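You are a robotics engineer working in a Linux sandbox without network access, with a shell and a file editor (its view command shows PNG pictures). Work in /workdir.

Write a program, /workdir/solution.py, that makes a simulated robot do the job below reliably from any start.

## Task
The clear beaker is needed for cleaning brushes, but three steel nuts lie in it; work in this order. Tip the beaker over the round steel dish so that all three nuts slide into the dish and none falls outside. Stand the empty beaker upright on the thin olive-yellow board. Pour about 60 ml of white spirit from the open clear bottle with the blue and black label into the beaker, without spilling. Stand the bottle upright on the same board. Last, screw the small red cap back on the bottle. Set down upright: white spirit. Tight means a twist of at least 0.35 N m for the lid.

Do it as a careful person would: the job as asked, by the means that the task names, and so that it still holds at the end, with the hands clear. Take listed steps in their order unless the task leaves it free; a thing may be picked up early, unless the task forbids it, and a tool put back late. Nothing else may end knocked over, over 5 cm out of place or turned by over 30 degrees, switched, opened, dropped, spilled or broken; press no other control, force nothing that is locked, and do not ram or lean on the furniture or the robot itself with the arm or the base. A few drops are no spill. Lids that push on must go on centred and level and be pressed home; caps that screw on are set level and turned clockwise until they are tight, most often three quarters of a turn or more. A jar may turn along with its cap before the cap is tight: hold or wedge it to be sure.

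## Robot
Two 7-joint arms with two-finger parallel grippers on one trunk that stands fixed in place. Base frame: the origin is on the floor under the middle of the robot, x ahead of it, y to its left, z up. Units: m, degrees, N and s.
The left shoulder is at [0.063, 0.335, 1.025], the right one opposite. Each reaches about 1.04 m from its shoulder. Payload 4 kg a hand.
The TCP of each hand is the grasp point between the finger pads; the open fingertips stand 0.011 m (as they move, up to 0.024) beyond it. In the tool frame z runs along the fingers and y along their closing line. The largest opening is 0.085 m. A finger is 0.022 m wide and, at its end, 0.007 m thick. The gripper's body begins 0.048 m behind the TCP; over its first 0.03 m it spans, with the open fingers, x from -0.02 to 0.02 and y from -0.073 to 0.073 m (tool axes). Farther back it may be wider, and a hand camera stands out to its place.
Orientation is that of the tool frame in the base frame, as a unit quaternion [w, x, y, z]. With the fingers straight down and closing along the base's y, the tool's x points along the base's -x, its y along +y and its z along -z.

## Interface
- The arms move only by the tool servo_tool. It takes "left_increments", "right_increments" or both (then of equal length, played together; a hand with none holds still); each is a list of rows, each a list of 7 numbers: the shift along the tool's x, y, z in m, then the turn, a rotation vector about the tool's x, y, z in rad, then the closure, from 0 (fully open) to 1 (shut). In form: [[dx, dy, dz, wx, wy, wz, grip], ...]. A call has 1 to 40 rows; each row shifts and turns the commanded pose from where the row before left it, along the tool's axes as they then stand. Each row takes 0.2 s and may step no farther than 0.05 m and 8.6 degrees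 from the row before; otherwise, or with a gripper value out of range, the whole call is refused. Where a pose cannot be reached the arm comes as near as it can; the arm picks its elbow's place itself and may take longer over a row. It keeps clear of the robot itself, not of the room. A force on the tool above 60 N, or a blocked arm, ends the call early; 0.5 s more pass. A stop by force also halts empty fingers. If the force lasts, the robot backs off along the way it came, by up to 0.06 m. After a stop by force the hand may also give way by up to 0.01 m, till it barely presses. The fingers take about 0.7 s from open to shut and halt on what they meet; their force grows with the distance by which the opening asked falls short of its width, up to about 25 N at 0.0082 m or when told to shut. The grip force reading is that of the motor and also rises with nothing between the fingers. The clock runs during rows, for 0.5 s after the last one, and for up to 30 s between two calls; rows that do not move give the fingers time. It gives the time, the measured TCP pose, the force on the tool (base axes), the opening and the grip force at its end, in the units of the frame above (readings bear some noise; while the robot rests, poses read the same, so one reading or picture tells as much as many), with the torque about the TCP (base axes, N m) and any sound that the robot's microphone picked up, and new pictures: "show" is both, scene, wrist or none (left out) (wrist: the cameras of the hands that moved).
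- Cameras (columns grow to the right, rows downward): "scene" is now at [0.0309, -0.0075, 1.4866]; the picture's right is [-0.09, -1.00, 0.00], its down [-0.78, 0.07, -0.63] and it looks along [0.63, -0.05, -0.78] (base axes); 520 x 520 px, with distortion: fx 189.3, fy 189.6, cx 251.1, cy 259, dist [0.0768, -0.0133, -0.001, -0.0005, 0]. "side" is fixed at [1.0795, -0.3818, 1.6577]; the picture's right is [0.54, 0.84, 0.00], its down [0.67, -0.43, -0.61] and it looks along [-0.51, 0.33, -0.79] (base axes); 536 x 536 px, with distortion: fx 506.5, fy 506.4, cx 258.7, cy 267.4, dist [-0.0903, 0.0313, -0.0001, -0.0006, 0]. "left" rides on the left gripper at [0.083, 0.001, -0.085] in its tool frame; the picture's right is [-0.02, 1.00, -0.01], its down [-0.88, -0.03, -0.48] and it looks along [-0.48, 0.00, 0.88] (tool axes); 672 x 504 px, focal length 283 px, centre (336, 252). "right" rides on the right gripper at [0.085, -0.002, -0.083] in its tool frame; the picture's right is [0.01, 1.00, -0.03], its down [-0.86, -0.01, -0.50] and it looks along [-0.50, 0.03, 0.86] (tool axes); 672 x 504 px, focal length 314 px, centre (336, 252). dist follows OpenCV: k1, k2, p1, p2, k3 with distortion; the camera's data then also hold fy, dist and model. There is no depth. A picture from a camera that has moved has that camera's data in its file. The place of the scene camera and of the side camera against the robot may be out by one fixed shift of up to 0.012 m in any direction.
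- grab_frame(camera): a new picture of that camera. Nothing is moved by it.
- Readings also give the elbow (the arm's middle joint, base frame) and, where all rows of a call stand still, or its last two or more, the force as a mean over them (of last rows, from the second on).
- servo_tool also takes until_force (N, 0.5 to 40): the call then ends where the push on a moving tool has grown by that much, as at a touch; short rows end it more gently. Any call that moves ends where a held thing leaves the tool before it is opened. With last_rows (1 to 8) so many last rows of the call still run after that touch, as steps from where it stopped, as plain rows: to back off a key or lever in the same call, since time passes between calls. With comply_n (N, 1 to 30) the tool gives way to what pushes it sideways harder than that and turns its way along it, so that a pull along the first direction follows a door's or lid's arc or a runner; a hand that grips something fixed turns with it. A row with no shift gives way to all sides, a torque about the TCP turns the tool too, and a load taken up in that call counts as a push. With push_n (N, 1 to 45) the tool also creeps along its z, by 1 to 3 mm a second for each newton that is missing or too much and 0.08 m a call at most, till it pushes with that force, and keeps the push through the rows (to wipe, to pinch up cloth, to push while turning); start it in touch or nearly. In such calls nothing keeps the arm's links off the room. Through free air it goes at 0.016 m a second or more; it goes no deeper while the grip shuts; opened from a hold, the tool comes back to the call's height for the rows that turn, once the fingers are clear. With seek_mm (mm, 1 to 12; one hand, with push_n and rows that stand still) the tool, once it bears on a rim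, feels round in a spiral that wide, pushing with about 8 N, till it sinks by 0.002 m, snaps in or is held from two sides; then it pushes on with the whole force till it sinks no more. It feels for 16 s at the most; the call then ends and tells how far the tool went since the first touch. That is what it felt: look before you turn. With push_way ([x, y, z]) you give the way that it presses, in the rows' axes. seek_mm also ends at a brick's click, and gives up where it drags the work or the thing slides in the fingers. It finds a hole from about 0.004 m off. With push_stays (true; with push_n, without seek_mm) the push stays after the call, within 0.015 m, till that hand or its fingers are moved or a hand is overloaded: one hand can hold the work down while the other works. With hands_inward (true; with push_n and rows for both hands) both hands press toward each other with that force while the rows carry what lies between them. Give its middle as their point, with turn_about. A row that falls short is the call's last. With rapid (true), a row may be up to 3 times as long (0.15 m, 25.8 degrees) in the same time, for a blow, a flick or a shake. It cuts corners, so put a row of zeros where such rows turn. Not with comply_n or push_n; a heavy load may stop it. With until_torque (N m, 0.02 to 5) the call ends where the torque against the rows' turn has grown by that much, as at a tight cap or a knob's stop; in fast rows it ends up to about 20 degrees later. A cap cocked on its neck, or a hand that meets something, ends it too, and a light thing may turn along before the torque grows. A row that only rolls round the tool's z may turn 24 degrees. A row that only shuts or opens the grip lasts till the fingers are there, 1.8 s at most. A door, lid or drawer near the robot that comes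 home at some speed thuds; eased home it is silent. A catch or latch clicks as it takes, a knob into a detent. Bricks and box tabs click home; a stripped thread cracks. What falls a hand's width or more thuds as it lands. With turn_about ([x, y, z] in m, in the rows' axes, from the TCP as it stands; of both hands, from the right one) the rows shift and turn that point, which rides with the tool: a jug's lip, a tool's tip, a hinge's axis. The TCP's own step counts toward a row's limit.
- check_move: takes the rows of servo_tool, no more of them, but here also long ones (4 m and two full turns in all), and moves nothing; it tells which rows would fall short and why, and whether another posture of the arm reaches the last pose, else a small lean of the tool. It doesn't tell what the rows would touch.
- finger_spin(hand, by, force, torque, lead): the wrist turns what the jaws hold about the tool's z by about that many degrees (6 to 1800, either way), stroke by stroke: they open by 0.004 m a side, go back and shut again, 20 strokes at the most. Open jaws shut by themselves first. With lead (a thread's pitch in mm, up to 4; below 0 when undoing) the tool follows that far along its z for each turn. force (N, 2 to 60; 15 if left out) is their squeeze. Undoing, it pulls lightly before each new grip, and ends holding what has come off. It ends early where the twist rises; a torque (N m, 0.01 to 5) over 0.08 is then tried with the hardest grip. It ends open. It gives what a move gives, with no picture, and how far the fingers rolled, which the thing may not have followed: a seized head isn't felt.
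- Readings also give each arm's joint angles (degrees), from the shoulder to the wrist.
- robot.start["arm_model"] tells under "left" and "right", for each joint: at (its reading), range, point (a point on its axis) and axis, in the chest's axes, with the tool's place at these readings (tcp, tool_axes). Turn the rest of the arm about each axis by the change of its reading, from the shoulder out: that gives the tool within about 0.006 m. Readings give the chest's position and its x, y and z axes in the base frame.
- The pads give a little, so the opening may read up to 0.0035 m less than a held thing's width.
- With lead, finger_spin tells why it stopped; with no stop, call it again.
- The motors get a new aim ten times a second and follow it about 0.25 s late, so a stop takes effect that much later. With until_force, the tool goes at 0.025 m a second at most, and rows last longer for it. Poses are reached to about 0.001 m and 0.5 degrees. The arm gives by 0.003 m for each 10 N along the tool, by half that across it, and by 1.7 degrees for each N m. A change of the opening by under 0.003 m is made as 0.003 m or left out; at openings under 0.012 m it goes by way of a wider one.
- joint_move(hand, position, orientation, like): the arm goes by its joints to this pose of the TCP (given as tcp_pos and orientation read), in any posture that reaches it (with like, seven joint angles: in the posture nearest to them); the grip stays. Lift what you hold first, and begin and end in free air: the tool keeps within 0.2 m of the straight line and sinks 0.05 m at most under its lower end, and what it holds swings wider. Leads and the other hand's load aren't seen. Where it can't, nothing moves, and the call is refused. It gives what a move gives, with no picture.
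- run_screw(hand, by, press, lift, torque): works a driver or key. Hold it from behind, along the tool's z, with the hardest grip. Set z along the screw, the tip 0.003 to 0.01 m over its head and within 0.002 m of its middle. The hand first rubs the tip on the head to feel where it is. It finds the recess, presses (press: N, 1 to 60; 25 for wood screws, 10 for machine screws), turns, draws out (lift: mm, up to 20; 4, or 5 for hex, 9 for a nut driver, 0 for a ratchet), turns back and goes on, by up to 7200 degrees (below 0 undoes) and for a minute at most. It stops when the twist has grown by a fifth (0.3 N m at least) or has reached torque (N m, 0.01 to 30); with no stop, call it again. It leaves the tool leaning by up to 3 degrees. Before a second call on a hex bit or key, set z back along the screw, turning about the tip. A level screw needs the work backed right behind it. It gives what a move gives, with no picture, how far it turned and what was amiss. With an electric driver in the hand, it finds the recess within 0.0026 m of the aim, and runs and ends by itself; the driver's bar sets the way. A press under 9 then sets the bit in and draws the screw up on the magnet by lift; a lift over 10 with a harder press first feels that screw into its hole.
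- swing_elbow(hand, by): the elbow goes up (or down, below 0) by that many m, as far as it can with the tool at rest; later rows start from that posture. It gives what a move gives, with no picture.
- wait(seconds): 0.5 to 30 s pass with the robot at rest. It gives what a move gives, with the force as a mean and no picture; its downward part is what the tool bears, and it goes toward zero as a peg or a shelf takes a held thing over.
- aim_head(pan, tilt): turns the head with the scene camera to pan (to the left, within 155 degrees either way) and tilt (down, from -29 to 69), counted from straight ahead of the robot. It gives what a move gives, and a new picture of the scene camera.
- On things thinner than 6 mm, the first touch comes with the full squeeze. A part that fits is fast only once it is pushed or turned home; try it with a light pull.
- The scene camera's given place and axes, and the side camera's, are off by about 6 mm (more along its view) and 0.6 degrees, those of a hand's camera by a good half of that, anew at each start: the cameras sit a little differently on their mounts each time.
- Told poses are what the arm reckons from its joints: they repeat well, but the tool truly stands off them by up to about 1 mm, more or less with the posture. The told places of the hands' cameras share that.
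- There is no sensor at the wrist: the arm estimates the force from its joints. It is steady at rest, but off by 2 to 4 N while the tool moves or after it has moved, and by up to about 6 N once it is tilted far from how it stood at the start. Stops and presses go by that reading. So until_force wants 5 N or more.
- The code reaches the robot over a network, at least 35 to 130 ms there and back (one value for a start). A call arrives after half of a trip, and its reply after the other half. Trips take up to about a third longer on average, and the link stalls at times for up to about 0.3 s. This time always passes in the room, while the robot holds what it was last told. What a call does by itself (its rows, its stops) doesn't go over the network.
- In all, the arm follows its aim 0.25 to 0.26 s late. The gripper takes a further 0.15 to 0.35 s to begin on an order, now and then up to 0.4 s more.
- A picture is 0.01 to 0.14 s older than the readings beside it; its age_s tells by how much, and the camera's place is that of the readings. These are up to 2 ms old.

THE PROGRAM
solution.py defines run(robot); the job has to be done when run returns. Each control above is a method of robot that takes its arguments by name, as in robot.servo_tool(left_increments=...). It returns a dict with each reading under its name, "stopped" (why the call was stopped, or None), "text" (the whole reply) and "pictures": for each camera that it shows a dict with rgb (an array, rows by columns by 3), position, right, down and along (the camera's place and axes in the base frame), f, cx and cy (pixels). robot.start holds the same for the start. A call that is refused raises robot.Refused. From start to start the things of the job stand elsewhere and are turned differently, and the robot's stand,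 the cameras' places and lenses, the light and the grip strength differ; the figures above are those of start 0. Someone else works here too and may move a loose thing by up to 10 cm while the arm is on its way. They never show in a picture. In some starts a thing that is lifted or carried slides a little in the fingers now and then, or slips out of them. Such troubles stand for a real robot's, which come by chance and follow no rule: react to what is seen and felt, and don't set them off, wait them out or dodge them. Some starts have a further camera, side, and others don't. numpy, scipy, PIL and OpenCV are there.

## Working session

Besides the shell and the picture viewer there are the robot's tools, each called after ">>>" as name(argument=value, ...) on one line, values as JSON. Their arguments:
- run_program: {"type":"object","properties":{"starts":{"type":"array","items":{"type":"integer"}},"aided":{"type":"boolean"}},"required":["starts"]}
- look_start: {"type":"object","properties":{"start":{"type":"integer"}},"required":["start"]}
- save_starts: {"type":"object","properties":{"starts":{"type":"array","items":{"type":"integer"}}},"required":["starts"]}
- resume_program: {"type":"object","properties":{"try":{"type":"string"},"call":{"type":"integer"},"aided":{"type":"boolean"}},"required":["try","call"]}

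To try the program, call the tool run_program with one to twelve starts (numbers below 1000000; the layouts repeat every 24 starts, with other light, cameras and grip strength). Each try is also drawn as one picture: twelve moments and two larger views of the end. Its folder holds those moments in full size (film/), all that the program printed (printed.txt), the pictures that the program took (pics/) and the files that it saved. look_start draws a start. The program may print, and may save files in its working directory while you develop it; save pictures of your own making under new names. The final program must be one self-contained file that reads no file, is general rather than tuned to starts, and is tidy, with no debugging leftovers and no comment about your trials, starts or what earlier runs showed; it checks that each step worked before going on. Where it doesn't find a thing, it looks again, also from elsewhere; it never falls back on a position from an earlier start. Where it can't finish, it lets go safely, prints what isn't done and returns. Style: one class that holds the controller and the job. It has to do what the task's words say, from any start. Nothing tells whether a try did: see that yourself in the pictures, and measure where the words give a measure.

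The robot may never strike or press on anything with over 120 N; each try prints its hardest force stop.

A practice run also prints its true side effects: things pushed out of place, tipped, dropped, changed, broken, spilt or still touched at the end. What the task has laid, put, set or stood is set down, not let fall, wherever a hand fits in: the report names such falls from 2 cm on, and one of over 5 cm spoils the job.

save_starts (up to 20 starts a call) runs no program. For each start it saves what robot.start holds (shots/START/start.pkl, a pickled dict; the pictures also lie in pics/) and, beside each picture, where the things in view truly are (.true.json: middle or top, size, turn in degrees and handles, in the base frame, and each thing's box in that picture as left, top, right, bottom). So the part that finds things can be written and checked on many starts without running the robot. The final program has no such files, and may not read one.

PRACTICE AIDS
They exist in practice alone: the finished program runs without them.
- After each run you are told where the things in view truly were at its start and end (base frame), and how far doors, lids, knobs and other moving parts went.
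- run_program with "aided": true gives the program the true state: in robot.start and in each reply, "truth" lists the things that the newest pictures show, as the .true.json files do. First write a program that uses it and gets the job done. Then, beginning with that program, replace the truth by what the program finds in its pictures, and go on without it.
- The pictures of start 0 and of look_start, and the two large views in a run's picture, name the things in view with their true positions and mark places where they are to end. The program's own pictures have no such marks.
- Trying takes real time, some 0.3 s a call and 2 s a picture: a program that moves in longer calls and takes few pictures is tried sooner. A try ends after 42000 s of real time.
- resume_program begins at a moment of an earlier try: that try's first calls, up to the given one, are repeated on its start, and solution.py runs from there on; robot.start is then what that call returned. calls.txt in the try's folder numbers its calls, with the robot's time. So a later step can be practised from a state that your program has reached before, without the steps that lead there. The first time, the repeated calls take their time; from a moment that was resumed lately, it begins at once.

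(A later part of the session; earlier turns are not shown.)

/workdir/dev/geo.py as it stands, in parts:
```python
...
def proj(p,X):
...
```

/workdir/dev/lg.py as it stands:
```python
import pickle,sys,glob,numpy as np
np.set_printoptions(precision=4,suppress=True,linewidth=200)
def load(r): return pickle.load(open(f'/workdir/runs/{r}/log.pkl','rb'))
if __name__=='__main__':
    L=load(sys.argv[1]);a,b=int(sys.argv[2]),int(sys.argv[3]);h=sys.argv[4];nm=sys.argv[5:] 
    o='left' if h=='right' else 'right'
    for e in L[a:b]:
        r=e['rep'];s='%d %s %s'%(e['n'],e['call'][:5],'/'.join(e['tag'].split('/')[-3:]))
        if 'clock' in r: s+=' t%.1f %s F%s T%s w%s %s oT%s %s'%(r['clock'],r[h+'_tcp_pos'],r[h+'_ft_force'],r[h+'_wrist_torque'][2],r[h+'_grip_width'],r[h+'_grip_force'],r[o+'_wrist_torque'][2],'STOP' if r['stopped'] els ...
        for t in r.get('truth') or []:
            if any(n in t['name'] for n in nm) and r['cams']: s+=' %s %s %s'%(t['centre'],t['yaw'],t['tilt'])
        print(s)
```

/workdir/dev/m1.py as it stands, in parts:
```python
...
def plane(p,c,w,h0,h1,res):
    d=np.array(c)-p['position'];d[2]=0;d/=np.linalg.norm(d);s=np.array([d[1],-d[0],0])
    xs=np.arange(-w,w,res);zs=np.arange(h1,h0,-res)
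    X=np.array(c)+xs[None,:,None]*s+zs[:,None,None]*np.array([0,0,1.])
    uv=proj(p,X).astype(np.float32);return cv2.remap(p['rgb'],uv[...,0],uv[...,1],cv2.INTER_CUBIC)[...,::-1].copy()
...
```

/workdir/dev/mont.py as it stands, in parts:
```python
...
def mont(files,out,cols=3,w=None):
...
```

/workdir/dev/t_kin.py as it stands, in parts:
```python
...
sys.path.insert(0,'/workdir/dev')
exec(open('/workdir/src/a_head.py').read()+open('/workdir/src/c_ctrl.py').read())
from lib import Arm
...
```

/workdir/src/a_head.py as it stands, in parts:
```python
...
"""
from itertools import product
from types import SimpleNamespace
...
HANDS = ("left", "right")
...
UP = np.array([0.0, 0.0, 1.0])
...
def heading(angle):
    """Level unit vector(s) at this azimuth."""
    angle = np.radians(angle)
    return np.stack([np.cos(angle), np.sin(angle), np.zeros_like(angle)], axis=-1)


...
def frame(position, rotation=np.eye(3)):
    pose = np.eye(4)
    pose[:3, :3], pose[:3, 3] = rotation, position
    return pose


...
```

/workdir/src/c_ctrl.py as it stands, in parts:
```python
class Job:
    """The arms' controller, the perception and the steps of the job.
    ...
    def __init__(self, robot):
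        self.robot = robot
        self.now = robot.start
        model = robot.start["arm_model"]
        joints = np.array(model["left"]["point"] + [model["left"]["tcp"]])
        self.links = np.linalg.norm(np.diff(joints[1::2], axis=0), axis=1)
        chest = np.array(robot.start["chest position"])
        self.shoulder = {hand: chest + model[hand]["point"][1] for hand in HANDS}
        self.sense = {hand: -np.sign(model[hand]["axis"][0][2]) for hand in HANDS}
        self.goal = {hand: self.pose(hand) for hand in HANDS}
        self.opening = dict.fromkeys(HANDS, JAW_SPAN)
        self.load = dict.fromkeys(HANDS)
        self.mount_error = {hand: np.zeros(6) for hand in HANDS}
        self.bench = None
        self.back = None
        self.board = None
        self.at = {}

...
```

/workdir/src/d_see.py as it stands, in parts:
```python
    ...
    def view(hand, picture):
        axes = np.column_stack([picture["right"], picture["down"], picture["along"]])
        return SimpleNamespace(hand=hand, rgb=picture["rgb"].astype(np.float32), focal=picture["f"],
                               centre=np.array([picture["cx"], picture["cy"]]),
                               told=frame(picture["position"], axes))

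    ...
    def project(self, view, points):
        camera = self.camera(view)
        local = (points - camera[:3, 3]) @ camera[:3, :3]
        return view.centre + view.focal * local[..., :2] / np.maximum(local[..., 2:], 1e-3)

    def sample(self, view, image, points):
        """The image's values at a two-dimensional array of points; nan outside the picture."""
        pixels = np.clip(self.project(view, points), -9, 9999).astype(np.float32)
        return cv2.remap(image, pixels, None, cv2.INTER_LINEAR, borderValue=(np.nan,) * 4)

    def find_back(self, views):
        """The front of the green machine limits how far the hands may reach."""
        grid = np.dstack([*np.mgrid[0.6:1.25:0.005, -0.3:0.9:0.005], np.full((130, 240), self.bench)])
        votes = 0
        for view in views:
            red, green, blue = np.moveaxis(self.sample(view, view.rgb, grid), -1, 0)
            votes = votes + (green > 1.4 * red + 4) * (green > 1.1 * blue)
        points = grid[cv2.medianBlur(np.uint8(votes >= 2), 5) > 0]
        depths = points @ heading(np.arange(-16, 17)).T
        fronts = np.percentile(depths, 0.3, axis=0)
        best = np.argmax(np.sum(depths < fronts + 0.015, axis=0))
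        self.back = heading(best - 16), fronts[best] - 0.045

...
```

```bash
cd /workdir/dev
python3 lg.py 016_start14 20 29 left beaker | cut -c1-150; python3 lg.py 016_start21 20 28 left beaker | cut -c1-150;python3 lg.py 016_start21 60 69 right bottle| cut -c1-150;  python3 lg.py 016_start23 59 66 right bottle| cut -c1-150; python3 lg.py 016_start23 72 80 right bottle| cut -c1-150
```

```text
20 grab_ approach/track/look [0.626, 0.095, 0.815] -134.0 0
21 servo pinch/jaws/servo t55.0 [0.6269, 0.0948, 0.8214] F[1.0, 1.3, -1.5] T-0.17 w0.0724 26.8 oT0.15 
22 servo lift/move/servo t56.5 [0.6266, 0.0946, 0.839] F[0.5, 0.1, -3.1] T-0.31 w0.0724 26.4 oT0.16 
23 grab_ lift/check_load/look [0.628, 0.094, 0.833] -133.0 0
24 grab_ lift/check_load/look [0.628, 0.094, 0.833] -133.0 0
25 check f/tipping/reachable
26 servo carry/move/servo t60.3 [0.5618, 0.2317, 0.8458] F[-0.4, -0.8, -2.0] T0.18 w0.0732 26.9 oT0.14 
27 grab_ carry/check_load/look [0.562, 0.232, 0.825] -56.0 1
28 grab_ carry/check_load/look [0.562, 0.232, 0.825] -56.0 1
20 grab_ approach/track/look [0.65, 0.097, 0.799] -20.0 0
21 servo pinch/jaws/servo t52.6 [0.6507, 0.0966, 0.8046] F[0.3, 4.2, 4.1] T-0.46 w0.0685 30.3 oT-0.18 
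22 servo lift/move/servo t54.2 [0.6499, 0.0968, 0.8218] F[0.4, 3.5, -1.5] T-0.52 w0.0685 30.8 oT-0.19 
23 grab_ lift/check_load/look [0.649, 0.097, 0.816] -20.0 0
24 grab_ lift/check_load/look [0.649, 0.097, 0.816] -20.0 0
25 check f/tipping/reachable
26 servo carry/move/servo t57.2 [0.7341, 0.1974, 0.8291] F[-1.0, 2.6, -0.3] T-0.4 w0.0676 29.0 oT-0.16 
27 grab_ carry/check_load/look [0.732, 0.196, 0.819] 35.0 3
60 grab_ approach/track/look [0.821, -0.359, 0.873] -148.0 0
61 servo squeeze/jaws/servo t103.3 [0.8203, -0.3595, 0.8525] F[0.4, 1.1, 3.7] T-0.39 w0.0708 6.8 oT-0.28 
62 servo squeeze/jaws/servo t104.7 [0.8202, -0.3595, 0.8526] F[-0.1, 1.4, 3.5] T-0.37 w0.0689 12.7 oT-0.27 
63 servo lift/move/servo t106.2 [0.822, -0.3586, 0.871] F[3.1, 2.1, -1.3] T-0.45 w0.0712 15.6 oT-0.29 
64 grab_ lift/check_load/look [0.823, -0.358, 0.873] -145.0 0
65 grab_ lift/check_load/look [0.823, -0.358, 0.873] -145.0 0
66 check f/tipping/reachable
67 servo carry/move/servo t109.4 [0.7565, -0.17, 0.8784] F[0.8, -1.2, -3.3] T0.24 w0.0685 12.6 oT-0.25 
68 grab_ carry/check_load/look [0.757, -0.17, 0.88] -153.0 1
59 servo approach/move/servo t102.3 [0.8181, -0.2975, 0.8663] F[-1.0, -0.5, -1.6] T0.17 w0.0851 0.0 oT-0.49 
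60 grab_ approach/track/look [0.818, -0.298, 0.888] 168.0 0
61 servo squeeze/jaws/servo t103.9 [0.8181, -0.2982, 0.8681] F[-2.0, -0.7, 0.3] T0.09 w0.0659 15.8 oT-0.5 
62 servo lift/move/servo t104.7 [0.8181, -0.2981, 0.872] F[1.0, -0.2, -1.6] T0.04 w0.0712 6.3 oT-0.51 STOP
63 servo holds/jaws/servo t106.3 [0.8178, -0.2979, 0.8722] F[0.0, 0.2, -1.5] T0.01 w0.0768 1.9 oT-0.5 STOP
64 servo withdraw/jaws/servo t107.7 [0.8178, -0.298, 0.8722] F[0.0, 0.4, -1.5] T-0.01 w0.0851 0.1 oT-0.51 
65 servo withdraw/move/servo t110.8 [0.7171, -0.3032, 0.9824] F[0.2, -0.7, 0.5] T0.17 w0.0851 0.0 oT-0.5 
72 servo approach/move/servo t117.8 [0.7494, -0.3014, 0.8674] F[1.4, 0.3, 0.3] T0.08 w0.0851 0.2 oT-0.42 
73 grab_ approach/track/look [0.819, -0.298, 0.888] 168.0 0
74 servo approach/move/servo t120.1 [0.8188, -0.2987, 0.8673] F[0.1, -0.1, -0.8] T0.08 w0.0851 0.1 oT-0.4 
75 grab_ approach/track/look [0.819, -0.298, 0.888] 168.0 0
76 servo squeeze/jaws/servo t121.8 [0.8187, -0.2982, 0.8676] F[0.0, 0.2, -0.2] T0.13 w0.0699 3.6 oT-0.41 
77 servo squeeze/jaws/servo t123.8 [0.8186, -0.2982, 0.8676] F[-0.1, -0.1, 1.5] T0.07 w0.0669 11.6 oT-0.38 
78 servo lift/move/servo t125.4 [0.8186, -0.2982, 0.8848] F[-0.8, 0.7, -5.3] T-0.02 w0.0669 11.8 oT-0.41 
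79 grab_ lift/check_load/look [0.819, -0.298, 0.905] 168.0 0
```

```bash
cd /workdir/dev; cat > data.py <<'E'
import sys,glob,os,pickle,cv2,numpy as np
from types import SimpleNamespace as NS
from lg import load
NAMES={'beaker':'lab beaker','dish':'steel parts dish','bottle':'white spirit bottle','cap':'lid','board':'painted hardboard offcut'}
def runs(pat='01[256]'):
    return sorted((os.path.basename(os.path.dirname(p)) for p in glob.glob(f'/workdir/runs/{pat}_*/log.pkl')),key=lambda r:int(r.split('start')[1]))
class Shot(NS):
    @property
    def pic(s): return dict(s.cam,rgb=cv2.imread(s.file)[...,::-1].copy())
def shots(r):
    L=load(r);out=[];F={c:sorted(glob.glob(f'/workdir/runs/{r}/pics/*_{c}.png'),key=lambda f:int(os.path.basename(f).split('_')[0])) for c in('left','right','scene','side')};now=None
    for e in L:
        if 'clock' in e['rep']: now=e['rep']
        for c,cam in e['rep']['cams'].items():
            if not F[c]: continue
            T={k:t for t in e['rep'].get('truth') or [] for k,v in NAMES.items() if t['name']==v}
            out.append(Shot(run=r,n=e['n'],tag=e['tag'].replace('_run_module_as_main/','').replace('_run_code/',''),hand=c,cam=cam,file=F[c].pop(0),T=T,now=now,state=e.get('state')))
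    return out
def foot(t): return np.array([*t['centre'][:2],t['foot_top_z'][0]])
if __name__=='__main__':
    from mont import mont
    S=[s for s in shots(sys.argv[1]) if s.hand in('left','right')]
    S=[s for s in S if s.n in eval(sys.argv[2])]
    A=[]
    for s in S:
        im=cv2.imread(s.file);cv2.putText(im,'%d %s %s'%(s.n,s.hand[0],s.tag[-40:]),(5,20),0,.7,(0,255,0),2);A.append(im)
    mont(A,'/tmp/a.png',int(sys.argv[3]),int(sys.argv[4]))
E
python3 data.py 016_start21 "range(0,56)" 5 400
```

```text
(no output)
```

View /tmp/a.png

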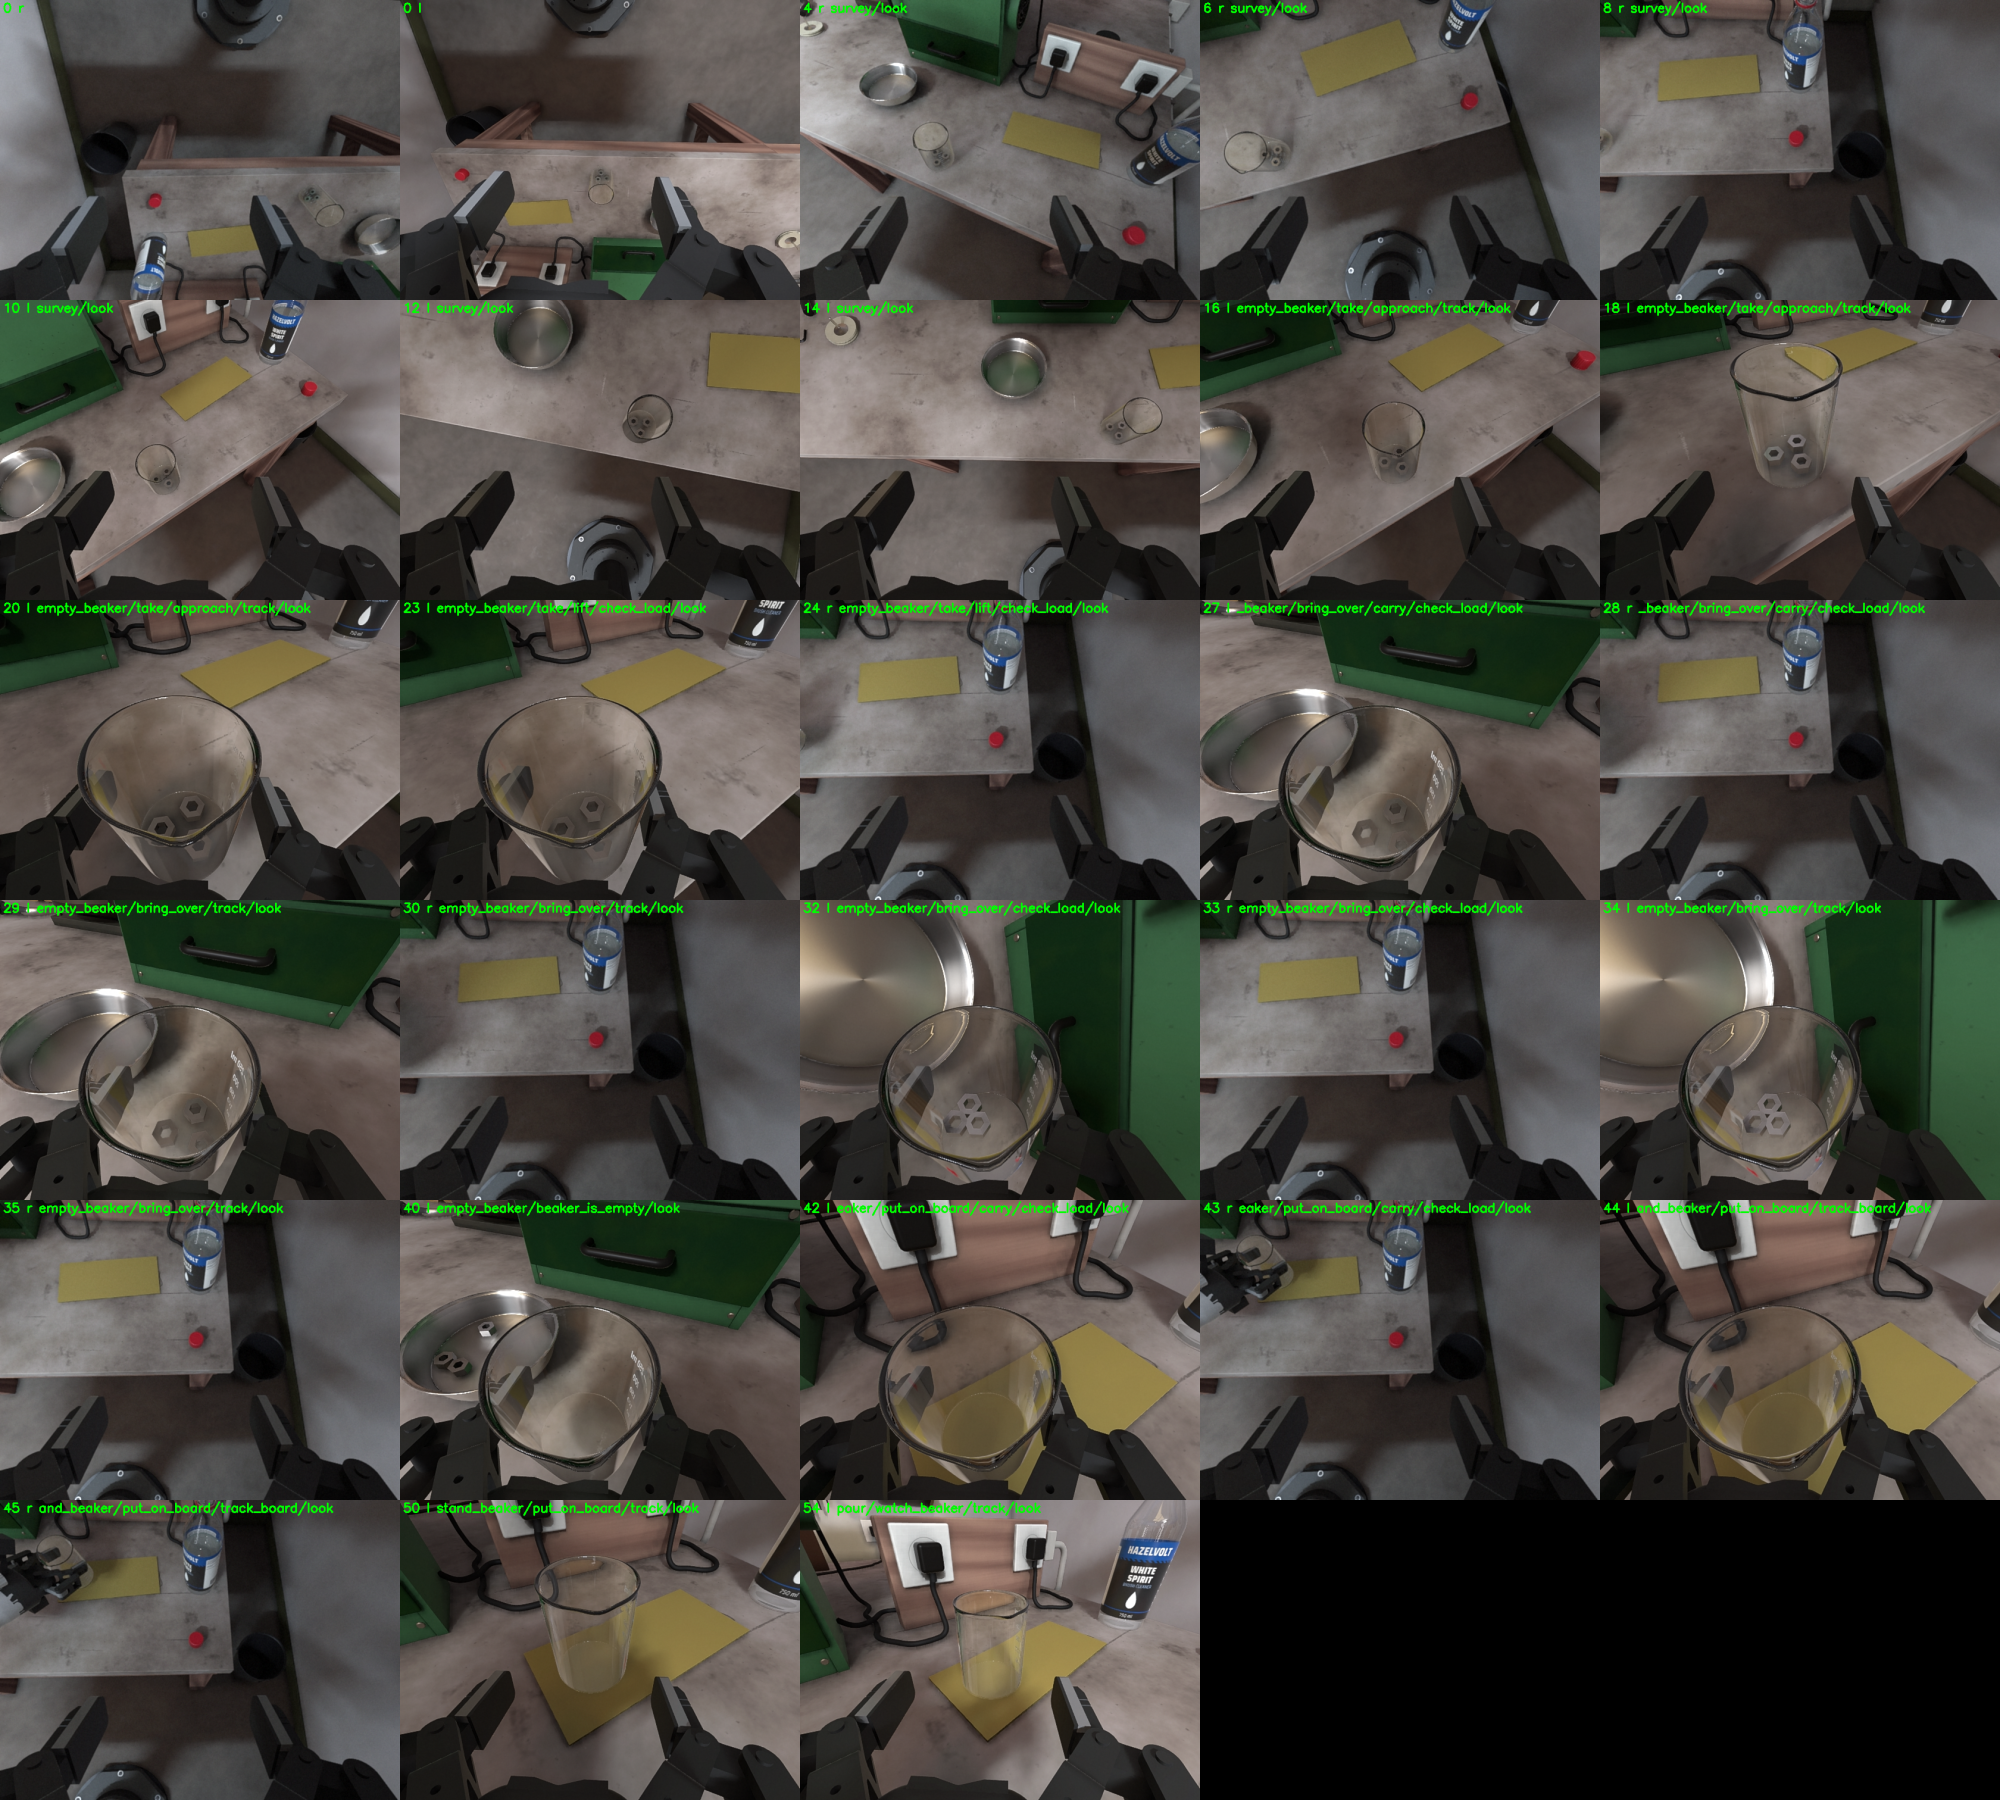

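```bash
cd /workdir/dev; python3 - <<'E'
from data import *
print([(s.n,s.hand[0],s.tag[-28:-5]) for s in shots('016_start22') if s.n>54])
E
python3 data.py 016_start22 "(56,58,60,64,65,68,69,73,74,81,82,89,93,95,97,101,103,105,109,114,117,119,141,142)" 4 480
```

```text
[(56, 'r', 'our/take/approach/track'), (58, 'r', 'our/take/approach/track'), (60, 'r', 'our/take/approach/track'), (64, 'l', 'ur/take/lift/check_load'), (65, 'r', 'ur/take/lift/check_load'), (68, 'l', 'g_over/carry/check_load'), (69, 'r', 'g_over/carry/check_load'), (70, 'l', 'pour/bring_over/track'), (71, 'r', 'pour/bring_over/track'), (73, 'l', 'r/bring_over/check_load'), (74, 'r', 'r/bring_over/check_load'), (75, 'l', 'pour/bring_over/track'), (76, 'r', 'pour/bring_over/track'), (81, 'l', '_board/carry/check_load'), (82, 'r', '_board/carry/check_load'), (83, 'l', 'ut_on_board/track_board'), (84, 'r', 'ut_on_board/track_board'), (89, 'r', 'ttle/put_on_board/track'), (93, 'l', 'p_bottle/approach/track'), (95, 'l', 'p_bottle/approach/track'), (97, 'l', 'p_bottle/approach/track'), (101, 'r', 'p_bottle/take_cap/track'), (103, 'r', 'p_bottle/take_cap/track'), (105, 'r', 'p_bottle/take_cap/track'), (108, 'l', 'ake_cap/lift/check_load'), (109, 'r', 'ake_cap/lift/check_load'), (112, 'l', 'tle/seat_cap/check_load'), (113, 'r', 'tle/seat_cap/check_load'), (114, 'r', 'p_bottle/seat_cap/track'), (116, 'r', 'p_bottle/seat_cap/track'), (118, 'r', 'ap_bottle/screw_cap/rep'), (119, 'l', 'ap_bottle/screw_cap/rep'), (132, 'r', 'ap_bottle/screw_cap/rep'), (133, 'l', 'ap_bottle/screw_cap/rep'), (140, 'l', 'cap_bottle/track'), (141, 'r', 'cap_bottle/track'), (142, 'l', 'cap_bottle/track'), (143, 'r', 'cap_bottle/track'), (145, 'l', 'approach/track'), (147, 'l', 'approach/track'), (149, 'l', 'approach/track')]
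```

View /tmp/a.png

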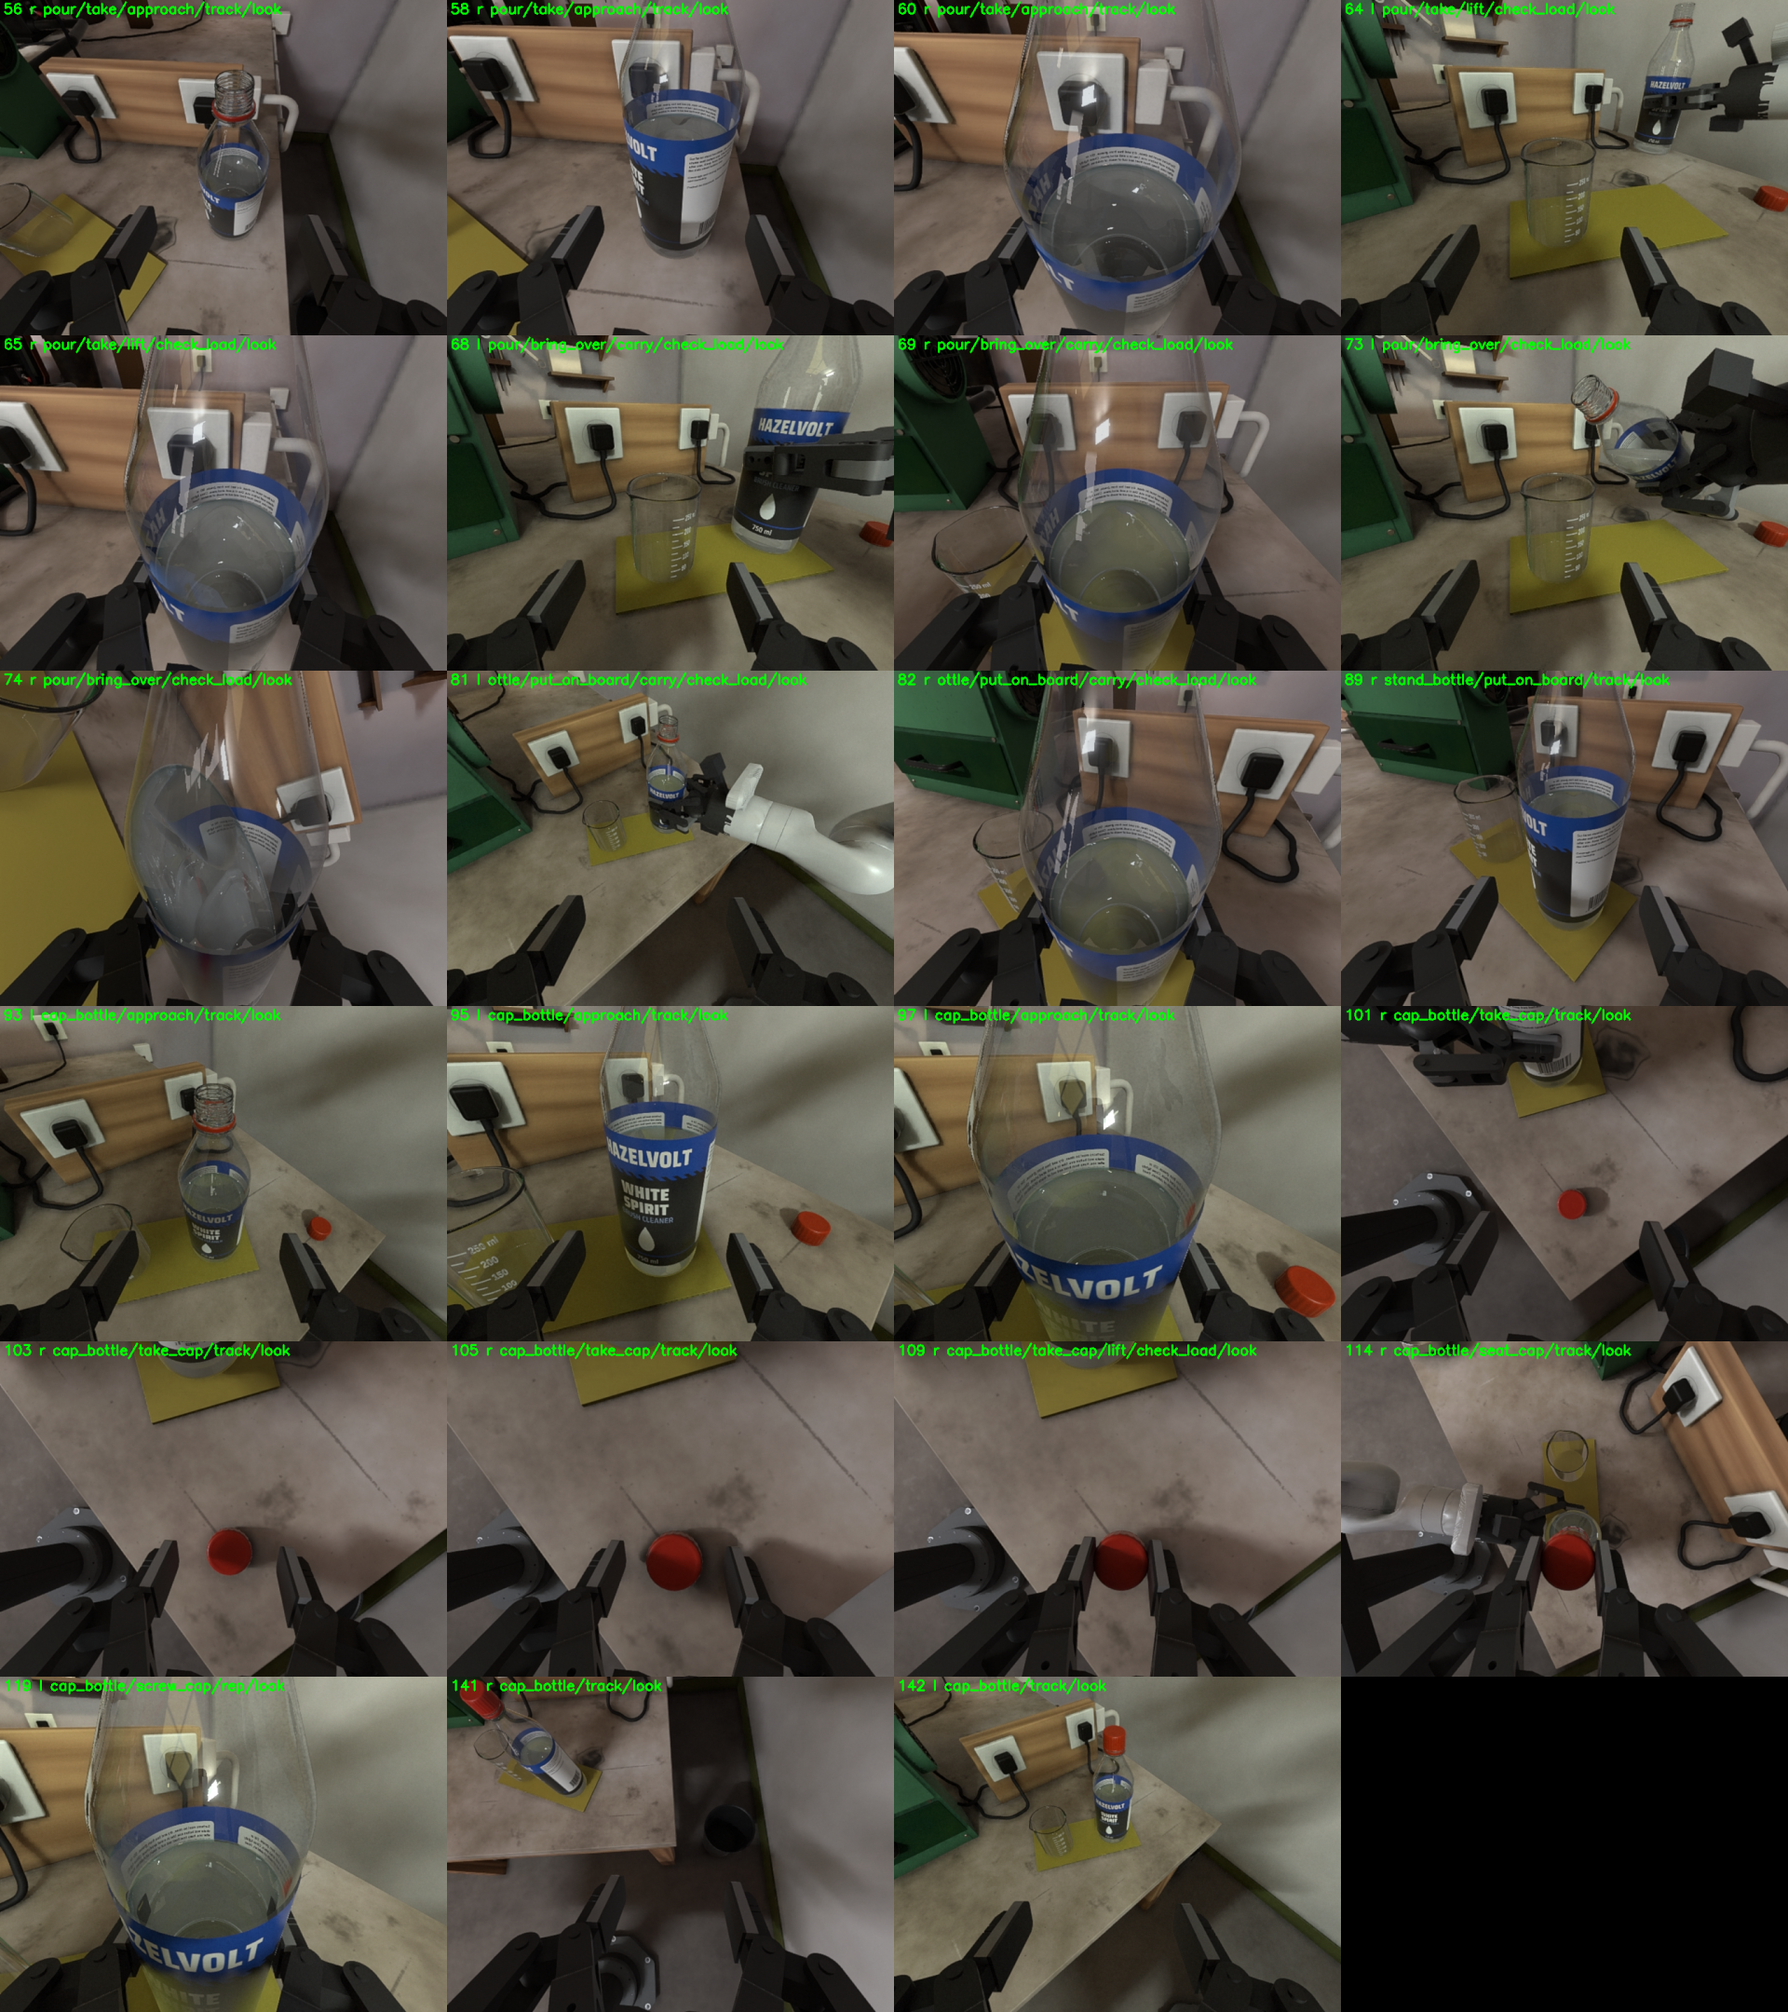

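```bash
cd /workdir/dev; cat > t_col.py <<'E'
from data import *
from geo import proj,ortho
def at(p,X):
    uv=proj(p,X).reshape(-1,2);ok=np.isfinite(uv).all(1)&(uv[:,0]>1)&(uv[:,0]<670)&(uv[:,1]>1)&(uv[:,1]<330)
    return cv2.GaussianBlur(p['rgb'].astype(np.float32),(0,0),1)[uv[ok,1].astype(int),uv[ok,0].astype(int)]
for r in runs():
    S=shots(r);T={}
    for s in S[:10][::-1]: T.update(s.T)
    z=foot(T['board'])[2]
    g=np.dstack([*np.mgrid[.6:.85:.01,-.3:.6:.01],np.full((25,90),z)])
    line=r[9:]
    for h in('left','right'):
        V=[s.pic for s in S if s.hand==h and s.tag.startswith('survey')]
        W=[np.median(at(p,g),0) for p in V];w=np.median(np.vstack([at(p,g) for p in V]),0)
        p=V[0]
        b=np.median(at(p,foot(T['board'])+np.random.randn(30,3)*[.02,.02,0]),0)/w
        n=p['rgb']/w;n=cv2.GaussianBlur(n,(0,0),1).reshape(-1,3)
        red=n[np.argsort((n[:,0]-n[:,1])/(n[:,0]+n[:,1]+.2))[-100]];blue=n[np.argsort((n[:,2]-n[:,0])/(n[:,0]+n[:,2]+.2))[-100]]
        f=lambda v:','.join('%d'%(x*100) for x in v)
        line+=' | w%s %s brd %s red %s blue %s'%(f(w/100),[int(x[1]) for x in W],f(b),f(red),f(blue))
    print(line)
E
python3 t_col.py
```

```text
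0 | w105,90,87 [90, 90, 92] brd 111,117,54 red 124,29,23 blue 22,48,114 | w96,89,78 [95, 86, 87] brd 108,115,61 red 43,30,24 blue 23,37,72
1 | w90,83,64 [82, 83, 83] brd 129,127,76 red 131,41,30 blue 47,77,166 | w91,85,61 [82, 89, 83] brd 122,123,62 red 123,39,14 blue 34,56,138
2 | w106,88,78 [88, 86, 89] brd 133,127,85 red 143,22,38 blue 32,69,172 | w112,98,81 [101, 95, 100] brd 124,119,81 red 93,73,51 blue 26,47,110
3 | w119,107,90 [102, 106, 113] brd 100,100,74 red 87,25,34 blue 22,42,88 | w129,118,94 [111, 121, 124] brd 99,100,73 red 86,24,30 blue 23,33,68
4 | w119,110,94 [108, 104, 118] brd 98,98,64 red 116,28,28 blue 31,51,119 | w125,111,94 [114, 112, 108] brd 99,98,67 red 107,31,23 blue 29,50,98
5 | w111,104,87 [92, 106, 113] brd 110,108,81 red 109,31,37 blue 39,73,152 | w99,93,72 [98, 95, 83] brd 122,117,88 red 147,32,56 blue 24,46,92
6 | w112,96,80 [98, 99, 91] brd 134,139,92 red 151,26,47 blue 29,77,163 | w125,105,101 [106, 111, 101] brd 53,55,60 red 46,34,27 blue 64,106,143
7 | w102,89,74 [88, 91, 86] brd 105,109,66 red 126,27,24 blue 35,68,155 | w115,93,80 [92, 94, 92] brd 100,102,67 red 130,46,58 blue 24,46,95
8 | w113,103,89 [113, 102, 95] brd 108,107,68 red 111,34,39 blue 36,66,132 | w126,119,104 [130, 110, 116] brd 104,103,63 red 93,72,57 blue 32,51,100
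9 | w104,90,66 [88, 90, 93] brd 129,129,93 red 125,31,60 blue 34,75,154 | w106,88,67 [87, 92, 85] brd 121,121,79 red 94,33,46 blue 23,42,83
10 | w103,90,74 [81, 93, 94] brd 108,106,66 red 133,32,31 blue 30,73,179 | w104,86,71 [84, 87, 91] brd 121,120,76 red 132,34,26 blue 31,67,163
11 | w109,100,104 [97, 97, 114] brd 106,104,73 red 107,31,27 blue 35,60,118 | w121,102,89 [107, 96, 105] brd 106,103,70 red 113,25,18 blue 36,61,130
12 | w141,118,99 [116, 116, 123] brd 107,123,79 red 112,37,47 blue 39,68,144 | w142,103,95 [105, 99, 102] brd 110,122,83 red 119,55,60 blue 30,51,90
13 | w117,106,90 [107, 105, 105] brd 124,124,60 red 135,31,38 blue 30,64,132 | w93,92,80 [106, 87, 85] brd 111,110,73 red 25,16,9 blue 27,63,130
14 | w132,129,112 [132, 127, 128] brd 108,107,63 red 104,30,29 blue 32,59,126 | w142,127,116 [133, 122, 125] brd 106,104,66 red 76,32,34 blue 23,36,62
15 | w111,100,95 [95, 103, 107] brd 93,93,56 red 107,16,27 blue 18,62,135 | w118,106,106 [102, 116, 99] brd 80,81,54 red 99,19,27 blue 32,48,96
16 | w118,105,86 [104, 104, 106] brd 129,137,75 red 106,28,15 blue 36,72,166 | w133,113,96 [114, 110, 117] brd 127,130,79 red 122,33,34 blue 33,67,139
17 | w119,103,81 [96, 107, 108] brd 117,107,83 red 92,25,27 blue 26,53,114 | w115,100,75 [97, 98, 105] brd 105,98,71 red 88,20,11 blue 63,90,151
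18 | w112,115,98 [121, 112, 115] brd 117,118,87 red 115,30,30 blue 34,66,145 | w113,96,84 [93, 95, 102] brd 101,101,74 red 103,33,34 blue 25,51,121
19 | w148,114,100 [109, 120, 113] brd 97,94,52 red 84,20,37 blue 38,63,102 | w133,116,111 [122, 116, 114] brd 93,92,53 red 34,25,18 blue 17,28,47
20 | w90,74,60 [75, 73, 77] brd 112,110,74 red 93,16,27 blue 24,58,130 | w126,106,83 [115, 101, 105] brd 118,115,81 red 71,27,7 blue 36,54,124
21 | w124,113,105 [116, 109, 114] brd 113,108,64 red 135,29,44 blue 29,68,134 | w119,114,111 [115, 111, 117] brd 94,90,54 red 107,22,34 blue 15,31,56
22 | w117,110,86 [109, 107, 112] brd 98,97,43 red 110,36,18 blue 45,69,149 | w117,103,90 [98, 107, 103] brd 94,91,43 red 101,27,23 blue 25,52,118
23 | w126,112,90 [114, 110, 114] brd 110,105,68 red 100,27,30 blue 28,59,139 | w122,113,101 [109, 112, 125] brd 104,99,72 red 36,27,18 blue 18,33,68
28 | w135,112,109 [102, 110, 123] brd 103,103,63 red 98,24,38 blue 18,41,83 | w131,104,89 [115, 96, 102] brd 113,115,70 red 106,27,31 blue 27,49,102
29 | w110,101,91 [98, 104, 101] brd 103,104,74 red 102,24,27 blue 33,79,160 | w105,89,80 [87, 94, 87] brd 93,94,64 red 131,22,25 blue 19,40,82
```

```bash
cd /workdir; cat > src/b_img.py <<'E'


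def blurred(image, sigma):
    return cv2.GaussianBlur(image, (0, 0), sigma)


def ramp(value, low, high):
    return np.clip((value - low) / (high - low), 0, 1)


def tint(rgb, colour):
    """How well each pixel of a picture, scaled to the bench's colour, matches a colour."""
    red, green, blue = np.moveaxis(np.log(blurred(rgb, 0.8) + 0.05), -1, 0)
    if colour == "red":
        return ramp(red - green, 0.3, 0.8)
    if colour == "blue":
        return ramp(blue - red, 0.2, 0.8)
    if colour == "green":
        return ramp(green - red, 0.25, 0.55) * (green > blue)
    if colour == "olive":
        return ramp(green - blue - 1.5 * np.maximum(np.abs(red - green) - 0.1, 0), 0.05, 0.3)
    return (red + green) / 2


def lattice(xs, ys, z):
    return np.stack(np.broadcast_arrays(xs[:, None], ys[None, :], z), axis=-1)
E
python3 - <<'E'
s=open('/workdir/src/d_see.py').read()
a=s.index("    def find_back(")
s=s[:a]+'''    def cast(self, view, pixels, height):
        """Where the rays through these pixels meet a level plane."""
        camera = self.camera(view)
        rays = np.c_[(pixels - view.centre) / view.focal, np.ones(len(pixels))] @ camera[:3, :3].T
        return camera[:3, 3] + rays * (height - camera[2, 3]) / rays[:, 2:]

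    def votes(self, views, colour, points):
        """In how many of the views each of these points has a colour."""
        return sum(self.sample(view, self.tinted(view, colour), points) > 0.5 for view in views)

    def tinted(self, view, colour):
        if colour not in view.tints:
            view.tints[colour] = tint(view.rgb / self.white[view.hand], colour)
        return view.tints[colour]

    def balance(self, views):
        """Take the bench's colour as each camera's white."""
        points = lattice(np.arange(0.6, 0.85, 0.01), np.arange(-0.3, 0.6, 0.01), self.bench)
        for hand in HANDS:
            seen = [self.sample(view, view.rgb, points) for view in views if view.hand == hand]
            self.white[hand] = np.nanmedian(seen, axis=(0, 1, 2))

    def matches(self, views):
        """Pairs of views, with the pixels at which both show the same stains of the bench."""
        pitch, corner = 0.0015, np.array([0.45, -0.55, self.bench])
        points = corner + pitch * lattice(np.arange(370), np.arange(870), 0)
        seeds = np.float32(np.mgrid[20:850:16, 20:350:16].reshape(2, -1).T)
        maps = []
        for view in views:
            grey = np.nan_to_num(self.sample(view, self.tinted(view, "grey"), points), nan=-9)
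            plain = (np.abs(grey) < 0.7) & (self.votes([view], "olive", points) == 0)
            plain = cv2.blur(np.float32(plain), (35, 35)) > 0.99
            grain = blurred(grey, 1.2) - blurred(grey, 5)
            grain /= np.sqrt(blurred(grain**2, 9)) + 1e-4
            maps.append((view, np.uint8(np.clip(128 + 40 * grain, 0, 255)),
                         plain[tuple(np.int32(seeds.T[::-1]))]))
        for (first, one, clear), (second, other, also) in combinations(maps, 2):
            here = seeds[clear & also]
            if first.hand == second.hand and len(here) > 5 or len(here) > 5:
                there, found, error = cv2.calcOpticalFlowPyrLK(one, other, here, None,
                                                               winSize=(31, 31), maxLevel=2)
                good = (found[:, 0] > 0) & (error[:, 0] < 22)
                yield [(view, self.project(view, corner + pitch * np.c_[at[good, ::-1], 0 * at[good, 0]]))
                       for view, at in ((first, here), (second, there))]

    def calibrate(self, views):
        """Find the bench's height and how the cameras truly sit on the hands."""
        def misfit(values):
            self.bench = values[12]
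            self.mount_error = dict(zip(HANDS, values[:12].reshape(2, 6)))
            gaps = [np.subtract(*(self.cast(*side, self.bench)[:, :2] for side in pair)).ravel()
                    for pair in pairs]
            return np.concatenate([*gaps, 0.15 * values[:12]])

        heights = np.arange(0.66, 0.86, 0.005)
        self.bench = heights.mean()
        self.balance(views)
        grids = [lattice(np.arange(0.4, 1, 0.005), np.arange(-0.6, 0.7, 0.005), z) for z in heights]
        self.bench = heights[np.argmax([np.sum(self.votes(views, "olive", grid) ** 3) / np.sum(self.votes(views, "olive", grid)) for grid in grids])]
        values = np.append(np.zeros(12), self.bench)
        for _ in range(2):
            pairs = list(self.matches(views))
            values = least_squares(misfit, values, loss="cauchy", f_scale=0.001).x
            self.dbg = misfit(values)

'''+s[a:]
s=s.replace("told=frame(picture[\"position\"], axes))","told=frame(picture[\"position\"], axes), tints={})")
open('/workdir/src/d_see.py','w').write(s)
s=open('/workdir/src/a_head.py').read()
s=s.replace("import product","import combinations, product")
open('/workdir/src/a_head.py','w').write(s)
s=open('/workdir/src/c_ctrl.py').read()
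s=s.replace("        self.bench = None\n","        self.white = {}\n        self.bench = None\n")
open('/workdir/src/c_ctrl.py','w').write(s)
E
cat > dev/cur.py <<'E'
import glob
exec(compile(''.join(open(f).read() for f in sorted(glob.glob('/workdir/src/*.py'))),'/workdir/solution.py','exec'))
from data import *
import time
def newjob(r):
    return Job(NS(start=load(r)[0]['rep']))
def hands(S): return [s for s in S if s.hand in HANDS]
def pmap(f,xs):
    import multiprocessing as mp
    cv2.setNumThreads(1)
    with mp.get_context('fork').Pool(2) as p: return p.map(f,xs,1)
E
cat > dev/t_cal.py <<'E'
from cur import *
def caperr(j,S):
    out=[]
    for s in S:
        if s.hand=='right' and 'take_cap/track' in s.tag and 'cap' in s.T:
            v=j.view(s.hand,s.pic);c=np.array(s.T['cap']['centre']);uv=j.project(v,c)
            n,lab,st,cen=cv2.connectedComponentsWithStats(np.uint8(j.tinted(v,'red')>.5));k=lab[int(uv[1]),int(uv[0])]
            M=np.vstack([c+.0175*heading(np.arange(0,360,10.))+z*UP for z in(-.011,.011)])
            m=cv2.moments(cv2.convexHull(np.float32(j.project(v,M))));e=cen[k]-[m['m10']/m['m00'],m['m01']/m['m00']]
            out.append(e/v.focal*np.linalg.norm(c-v.told[:3,3])*1e3)
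    return np.array(out).round(1).tolist()
def one(r):
    S=hands(shots(r));j=newjob(r);t=time.time()
    V=[j.view(s.hand,s.pic) for s in S if s.n==0 or s.tag.startswith('survey')]
    j.calibrate(V);t=time.time()-t
    z=[foot(s.T['board'])[2] for s in S if 'board' in s.T][0]
    print(r[9:],'dz %.1f n %d med %.2f t %.1f'%((j.bench-z)*1e3,len(j.dbg)/2,np.median(np.abs(j.dbg))*1e3,t),(j.mount_error['right']*1e3).round(),caperr(j,S),flush=True)
    return r,dict(bench=j.bench,mount_error=j.mount_error,white=j.white)
pickle.dump(dict(pmap(one,runs())),open('/tmp/cal.pkl','wb'))
E
cd dev; OMP_NUM_THREADS=1 python3 t_cal.py
```

```text
1 dz -0.2 n 5036 med 0.41 t 1.6 [ 2.  1. -6.  1. -2. -4.] [[1.3, -0.8], [1.2, 0.2], [1.3, 0.1]]
0 dz -0.1 n 5852 med 0.60 t 1.7 [-1.  2. -0.  8. -1.  3.] [[3.0, 0.6], [3.0, 0.4], [2.8, 0.5]]
3 dz 0.8 n 5960 med 0.29 t 1.5 [ 2. -2. -5. -2.  1. -0.] [[0.0, -0.5], [0.4, -0.4], [0.2, -0.4]]
2 dz 0.2 n 5637 med 0.45 t 1.7 [-0.  2.  2. -5.  9. -4.] [[1.7, 0.3], [1.9, -0.0], [1.8, -0.1]]
4 dz -0.3 n 5687 med 0.38 t 1.6 [-1.  1. -7.  3.  5. -6.] []
5 dz 0.0 n 5452 med 0.27 t 1.6 [1. 3. 6. 1. 7. 3.] []
7 dz 1.1 n 5919 med 0.54 t 1.6 [ 3. -0. -3. -9.  1. -2.] [[1.0, 0.2], [1.5, -0.4], [0.9, -0.5]]
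6 dz 1.6 n 7361 med 0.45 t 1.7 [ 1.  2. -7. -3.  2. -2.] [[0.9, -0.1], [0.9, -0.2], [0.8, -0.0]]
8 dz -1.7 n 4571 med 0.53 t 1.6 [-1.  0. -0. -7.  2. -0.] [[2.3, 0.2], [2.3, -0.1], [1.9, -0.9]]
9 dz -0.2 n 5524 med 0.67 t 1.6 [ 2. -2.  5.  1.  2.  6.] [[0.6, 0.1], [0.9, -0.2], [0.7, -0.3]]
10 dz -0.9 n 4180 med 0.53 t 1.5 [ 1. -0. -5.  3.  1. -1.] [[0.0, -0.5], [0.1, -0.4], [0.2, -0.3]]
11 dz -0.7 n 4940 med 0.50 t 1.6 [-0.  0. -2. -1.  0.  0.] [[0.8, 0.5], [0.9, -0.1], [0.6, -0.6]]
12 dz -1.6 n 5118 med 0.60 t 1.8 [ 1.  1.  5.  3.  8. -3.] [[0.6, 3.6], [0.7, 2.4], [0.3, 1.6]]
13 dz -5.7 n 4794 med 1.07 t 1.8 [ 1.  1. -9.  7.  6. -3.] [[2.4, 0.2], [2.1, 0.7], [2.3, 0.2]]
14 dz -1.8 n 5696 med 0.52 t 1.6 [-2. -1.  5.  5. -3. -7.] []
15 dz 0.7 n 4646 med 0.72 t 1.6 [ 0. -0. -3. -0. -3.  6.] [[1.5, 0.9], [1.4, 0.9], [1.3, 1.3]]
16 dz 2.3 n 3658 med 0.56 t 1.5 [ 2.  2. -1. -6.  4.  7.] [[0.5, -0.2], [1.1, -0.3], [1.2, -0.8]]
17 dz -0.9 n 4183 med 0.53 t 1.5 [-2. -1.  0.  0. -8. -1.] [[0.9, -0.2], [0.9, -0.2], [0.7, -0.6]]
18 dz -1.4 n 4671 med 0.33 t 1.5 [  0.   0.  -8.  -0. -10.   2.] [[1.8, -0.7], [1.7, -0.5], [1.6, -1.1]]
19 dz 1.2 n 6565 med 0.86 t 1.9 [ 2. -4. -3.  1.  0.  1.] [[1.3, -0.6], [1.2, -1.1], [1.5, -0.8]]
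20 dz 0.2 n 4637 med 0.42 t 1.5 [ 1.  2. -2.  2. -1. -1.] [[0.2, -0.7], [0.8, -1.2], [0.3, -1.5]]
21 dz -0.3 n 3976 med 0.33 t 1.5 [ 4.  3. -7.  2.  0.  2.] [[0.9, -1.0], [0.8, -1.1], [0.8, -0.9]]
22 dz 0.3 n 5238 med 0.50 t 1.5 [ 0. -2.  2. -0.  2.  2.] [[1.2, 0.8], [1.3, 0.9], [1.3, 0.8]]
23 dz -0.5 n 3726 med 0.35 t 1.4 [ 3. -1. -6.  1.  2. -3.] [[1.0, 1.6], [2.0, 0.9], [1.7, 0.4]]
28 dz 0.4 n 5782 med 0.32 t 1.5 [-1.  0.  2.  1. -0.  1.] [[0.4, 1.1], [0.0, 2.0], [0.1, 1.9]]
29 dz -0.6 n 5357 med 0.49 t 1.5 [-2. -2.  2. -7. -5. -4.] [[2.2, -0.8], [1.9, -0.8], [1.5, -1.1]]
```

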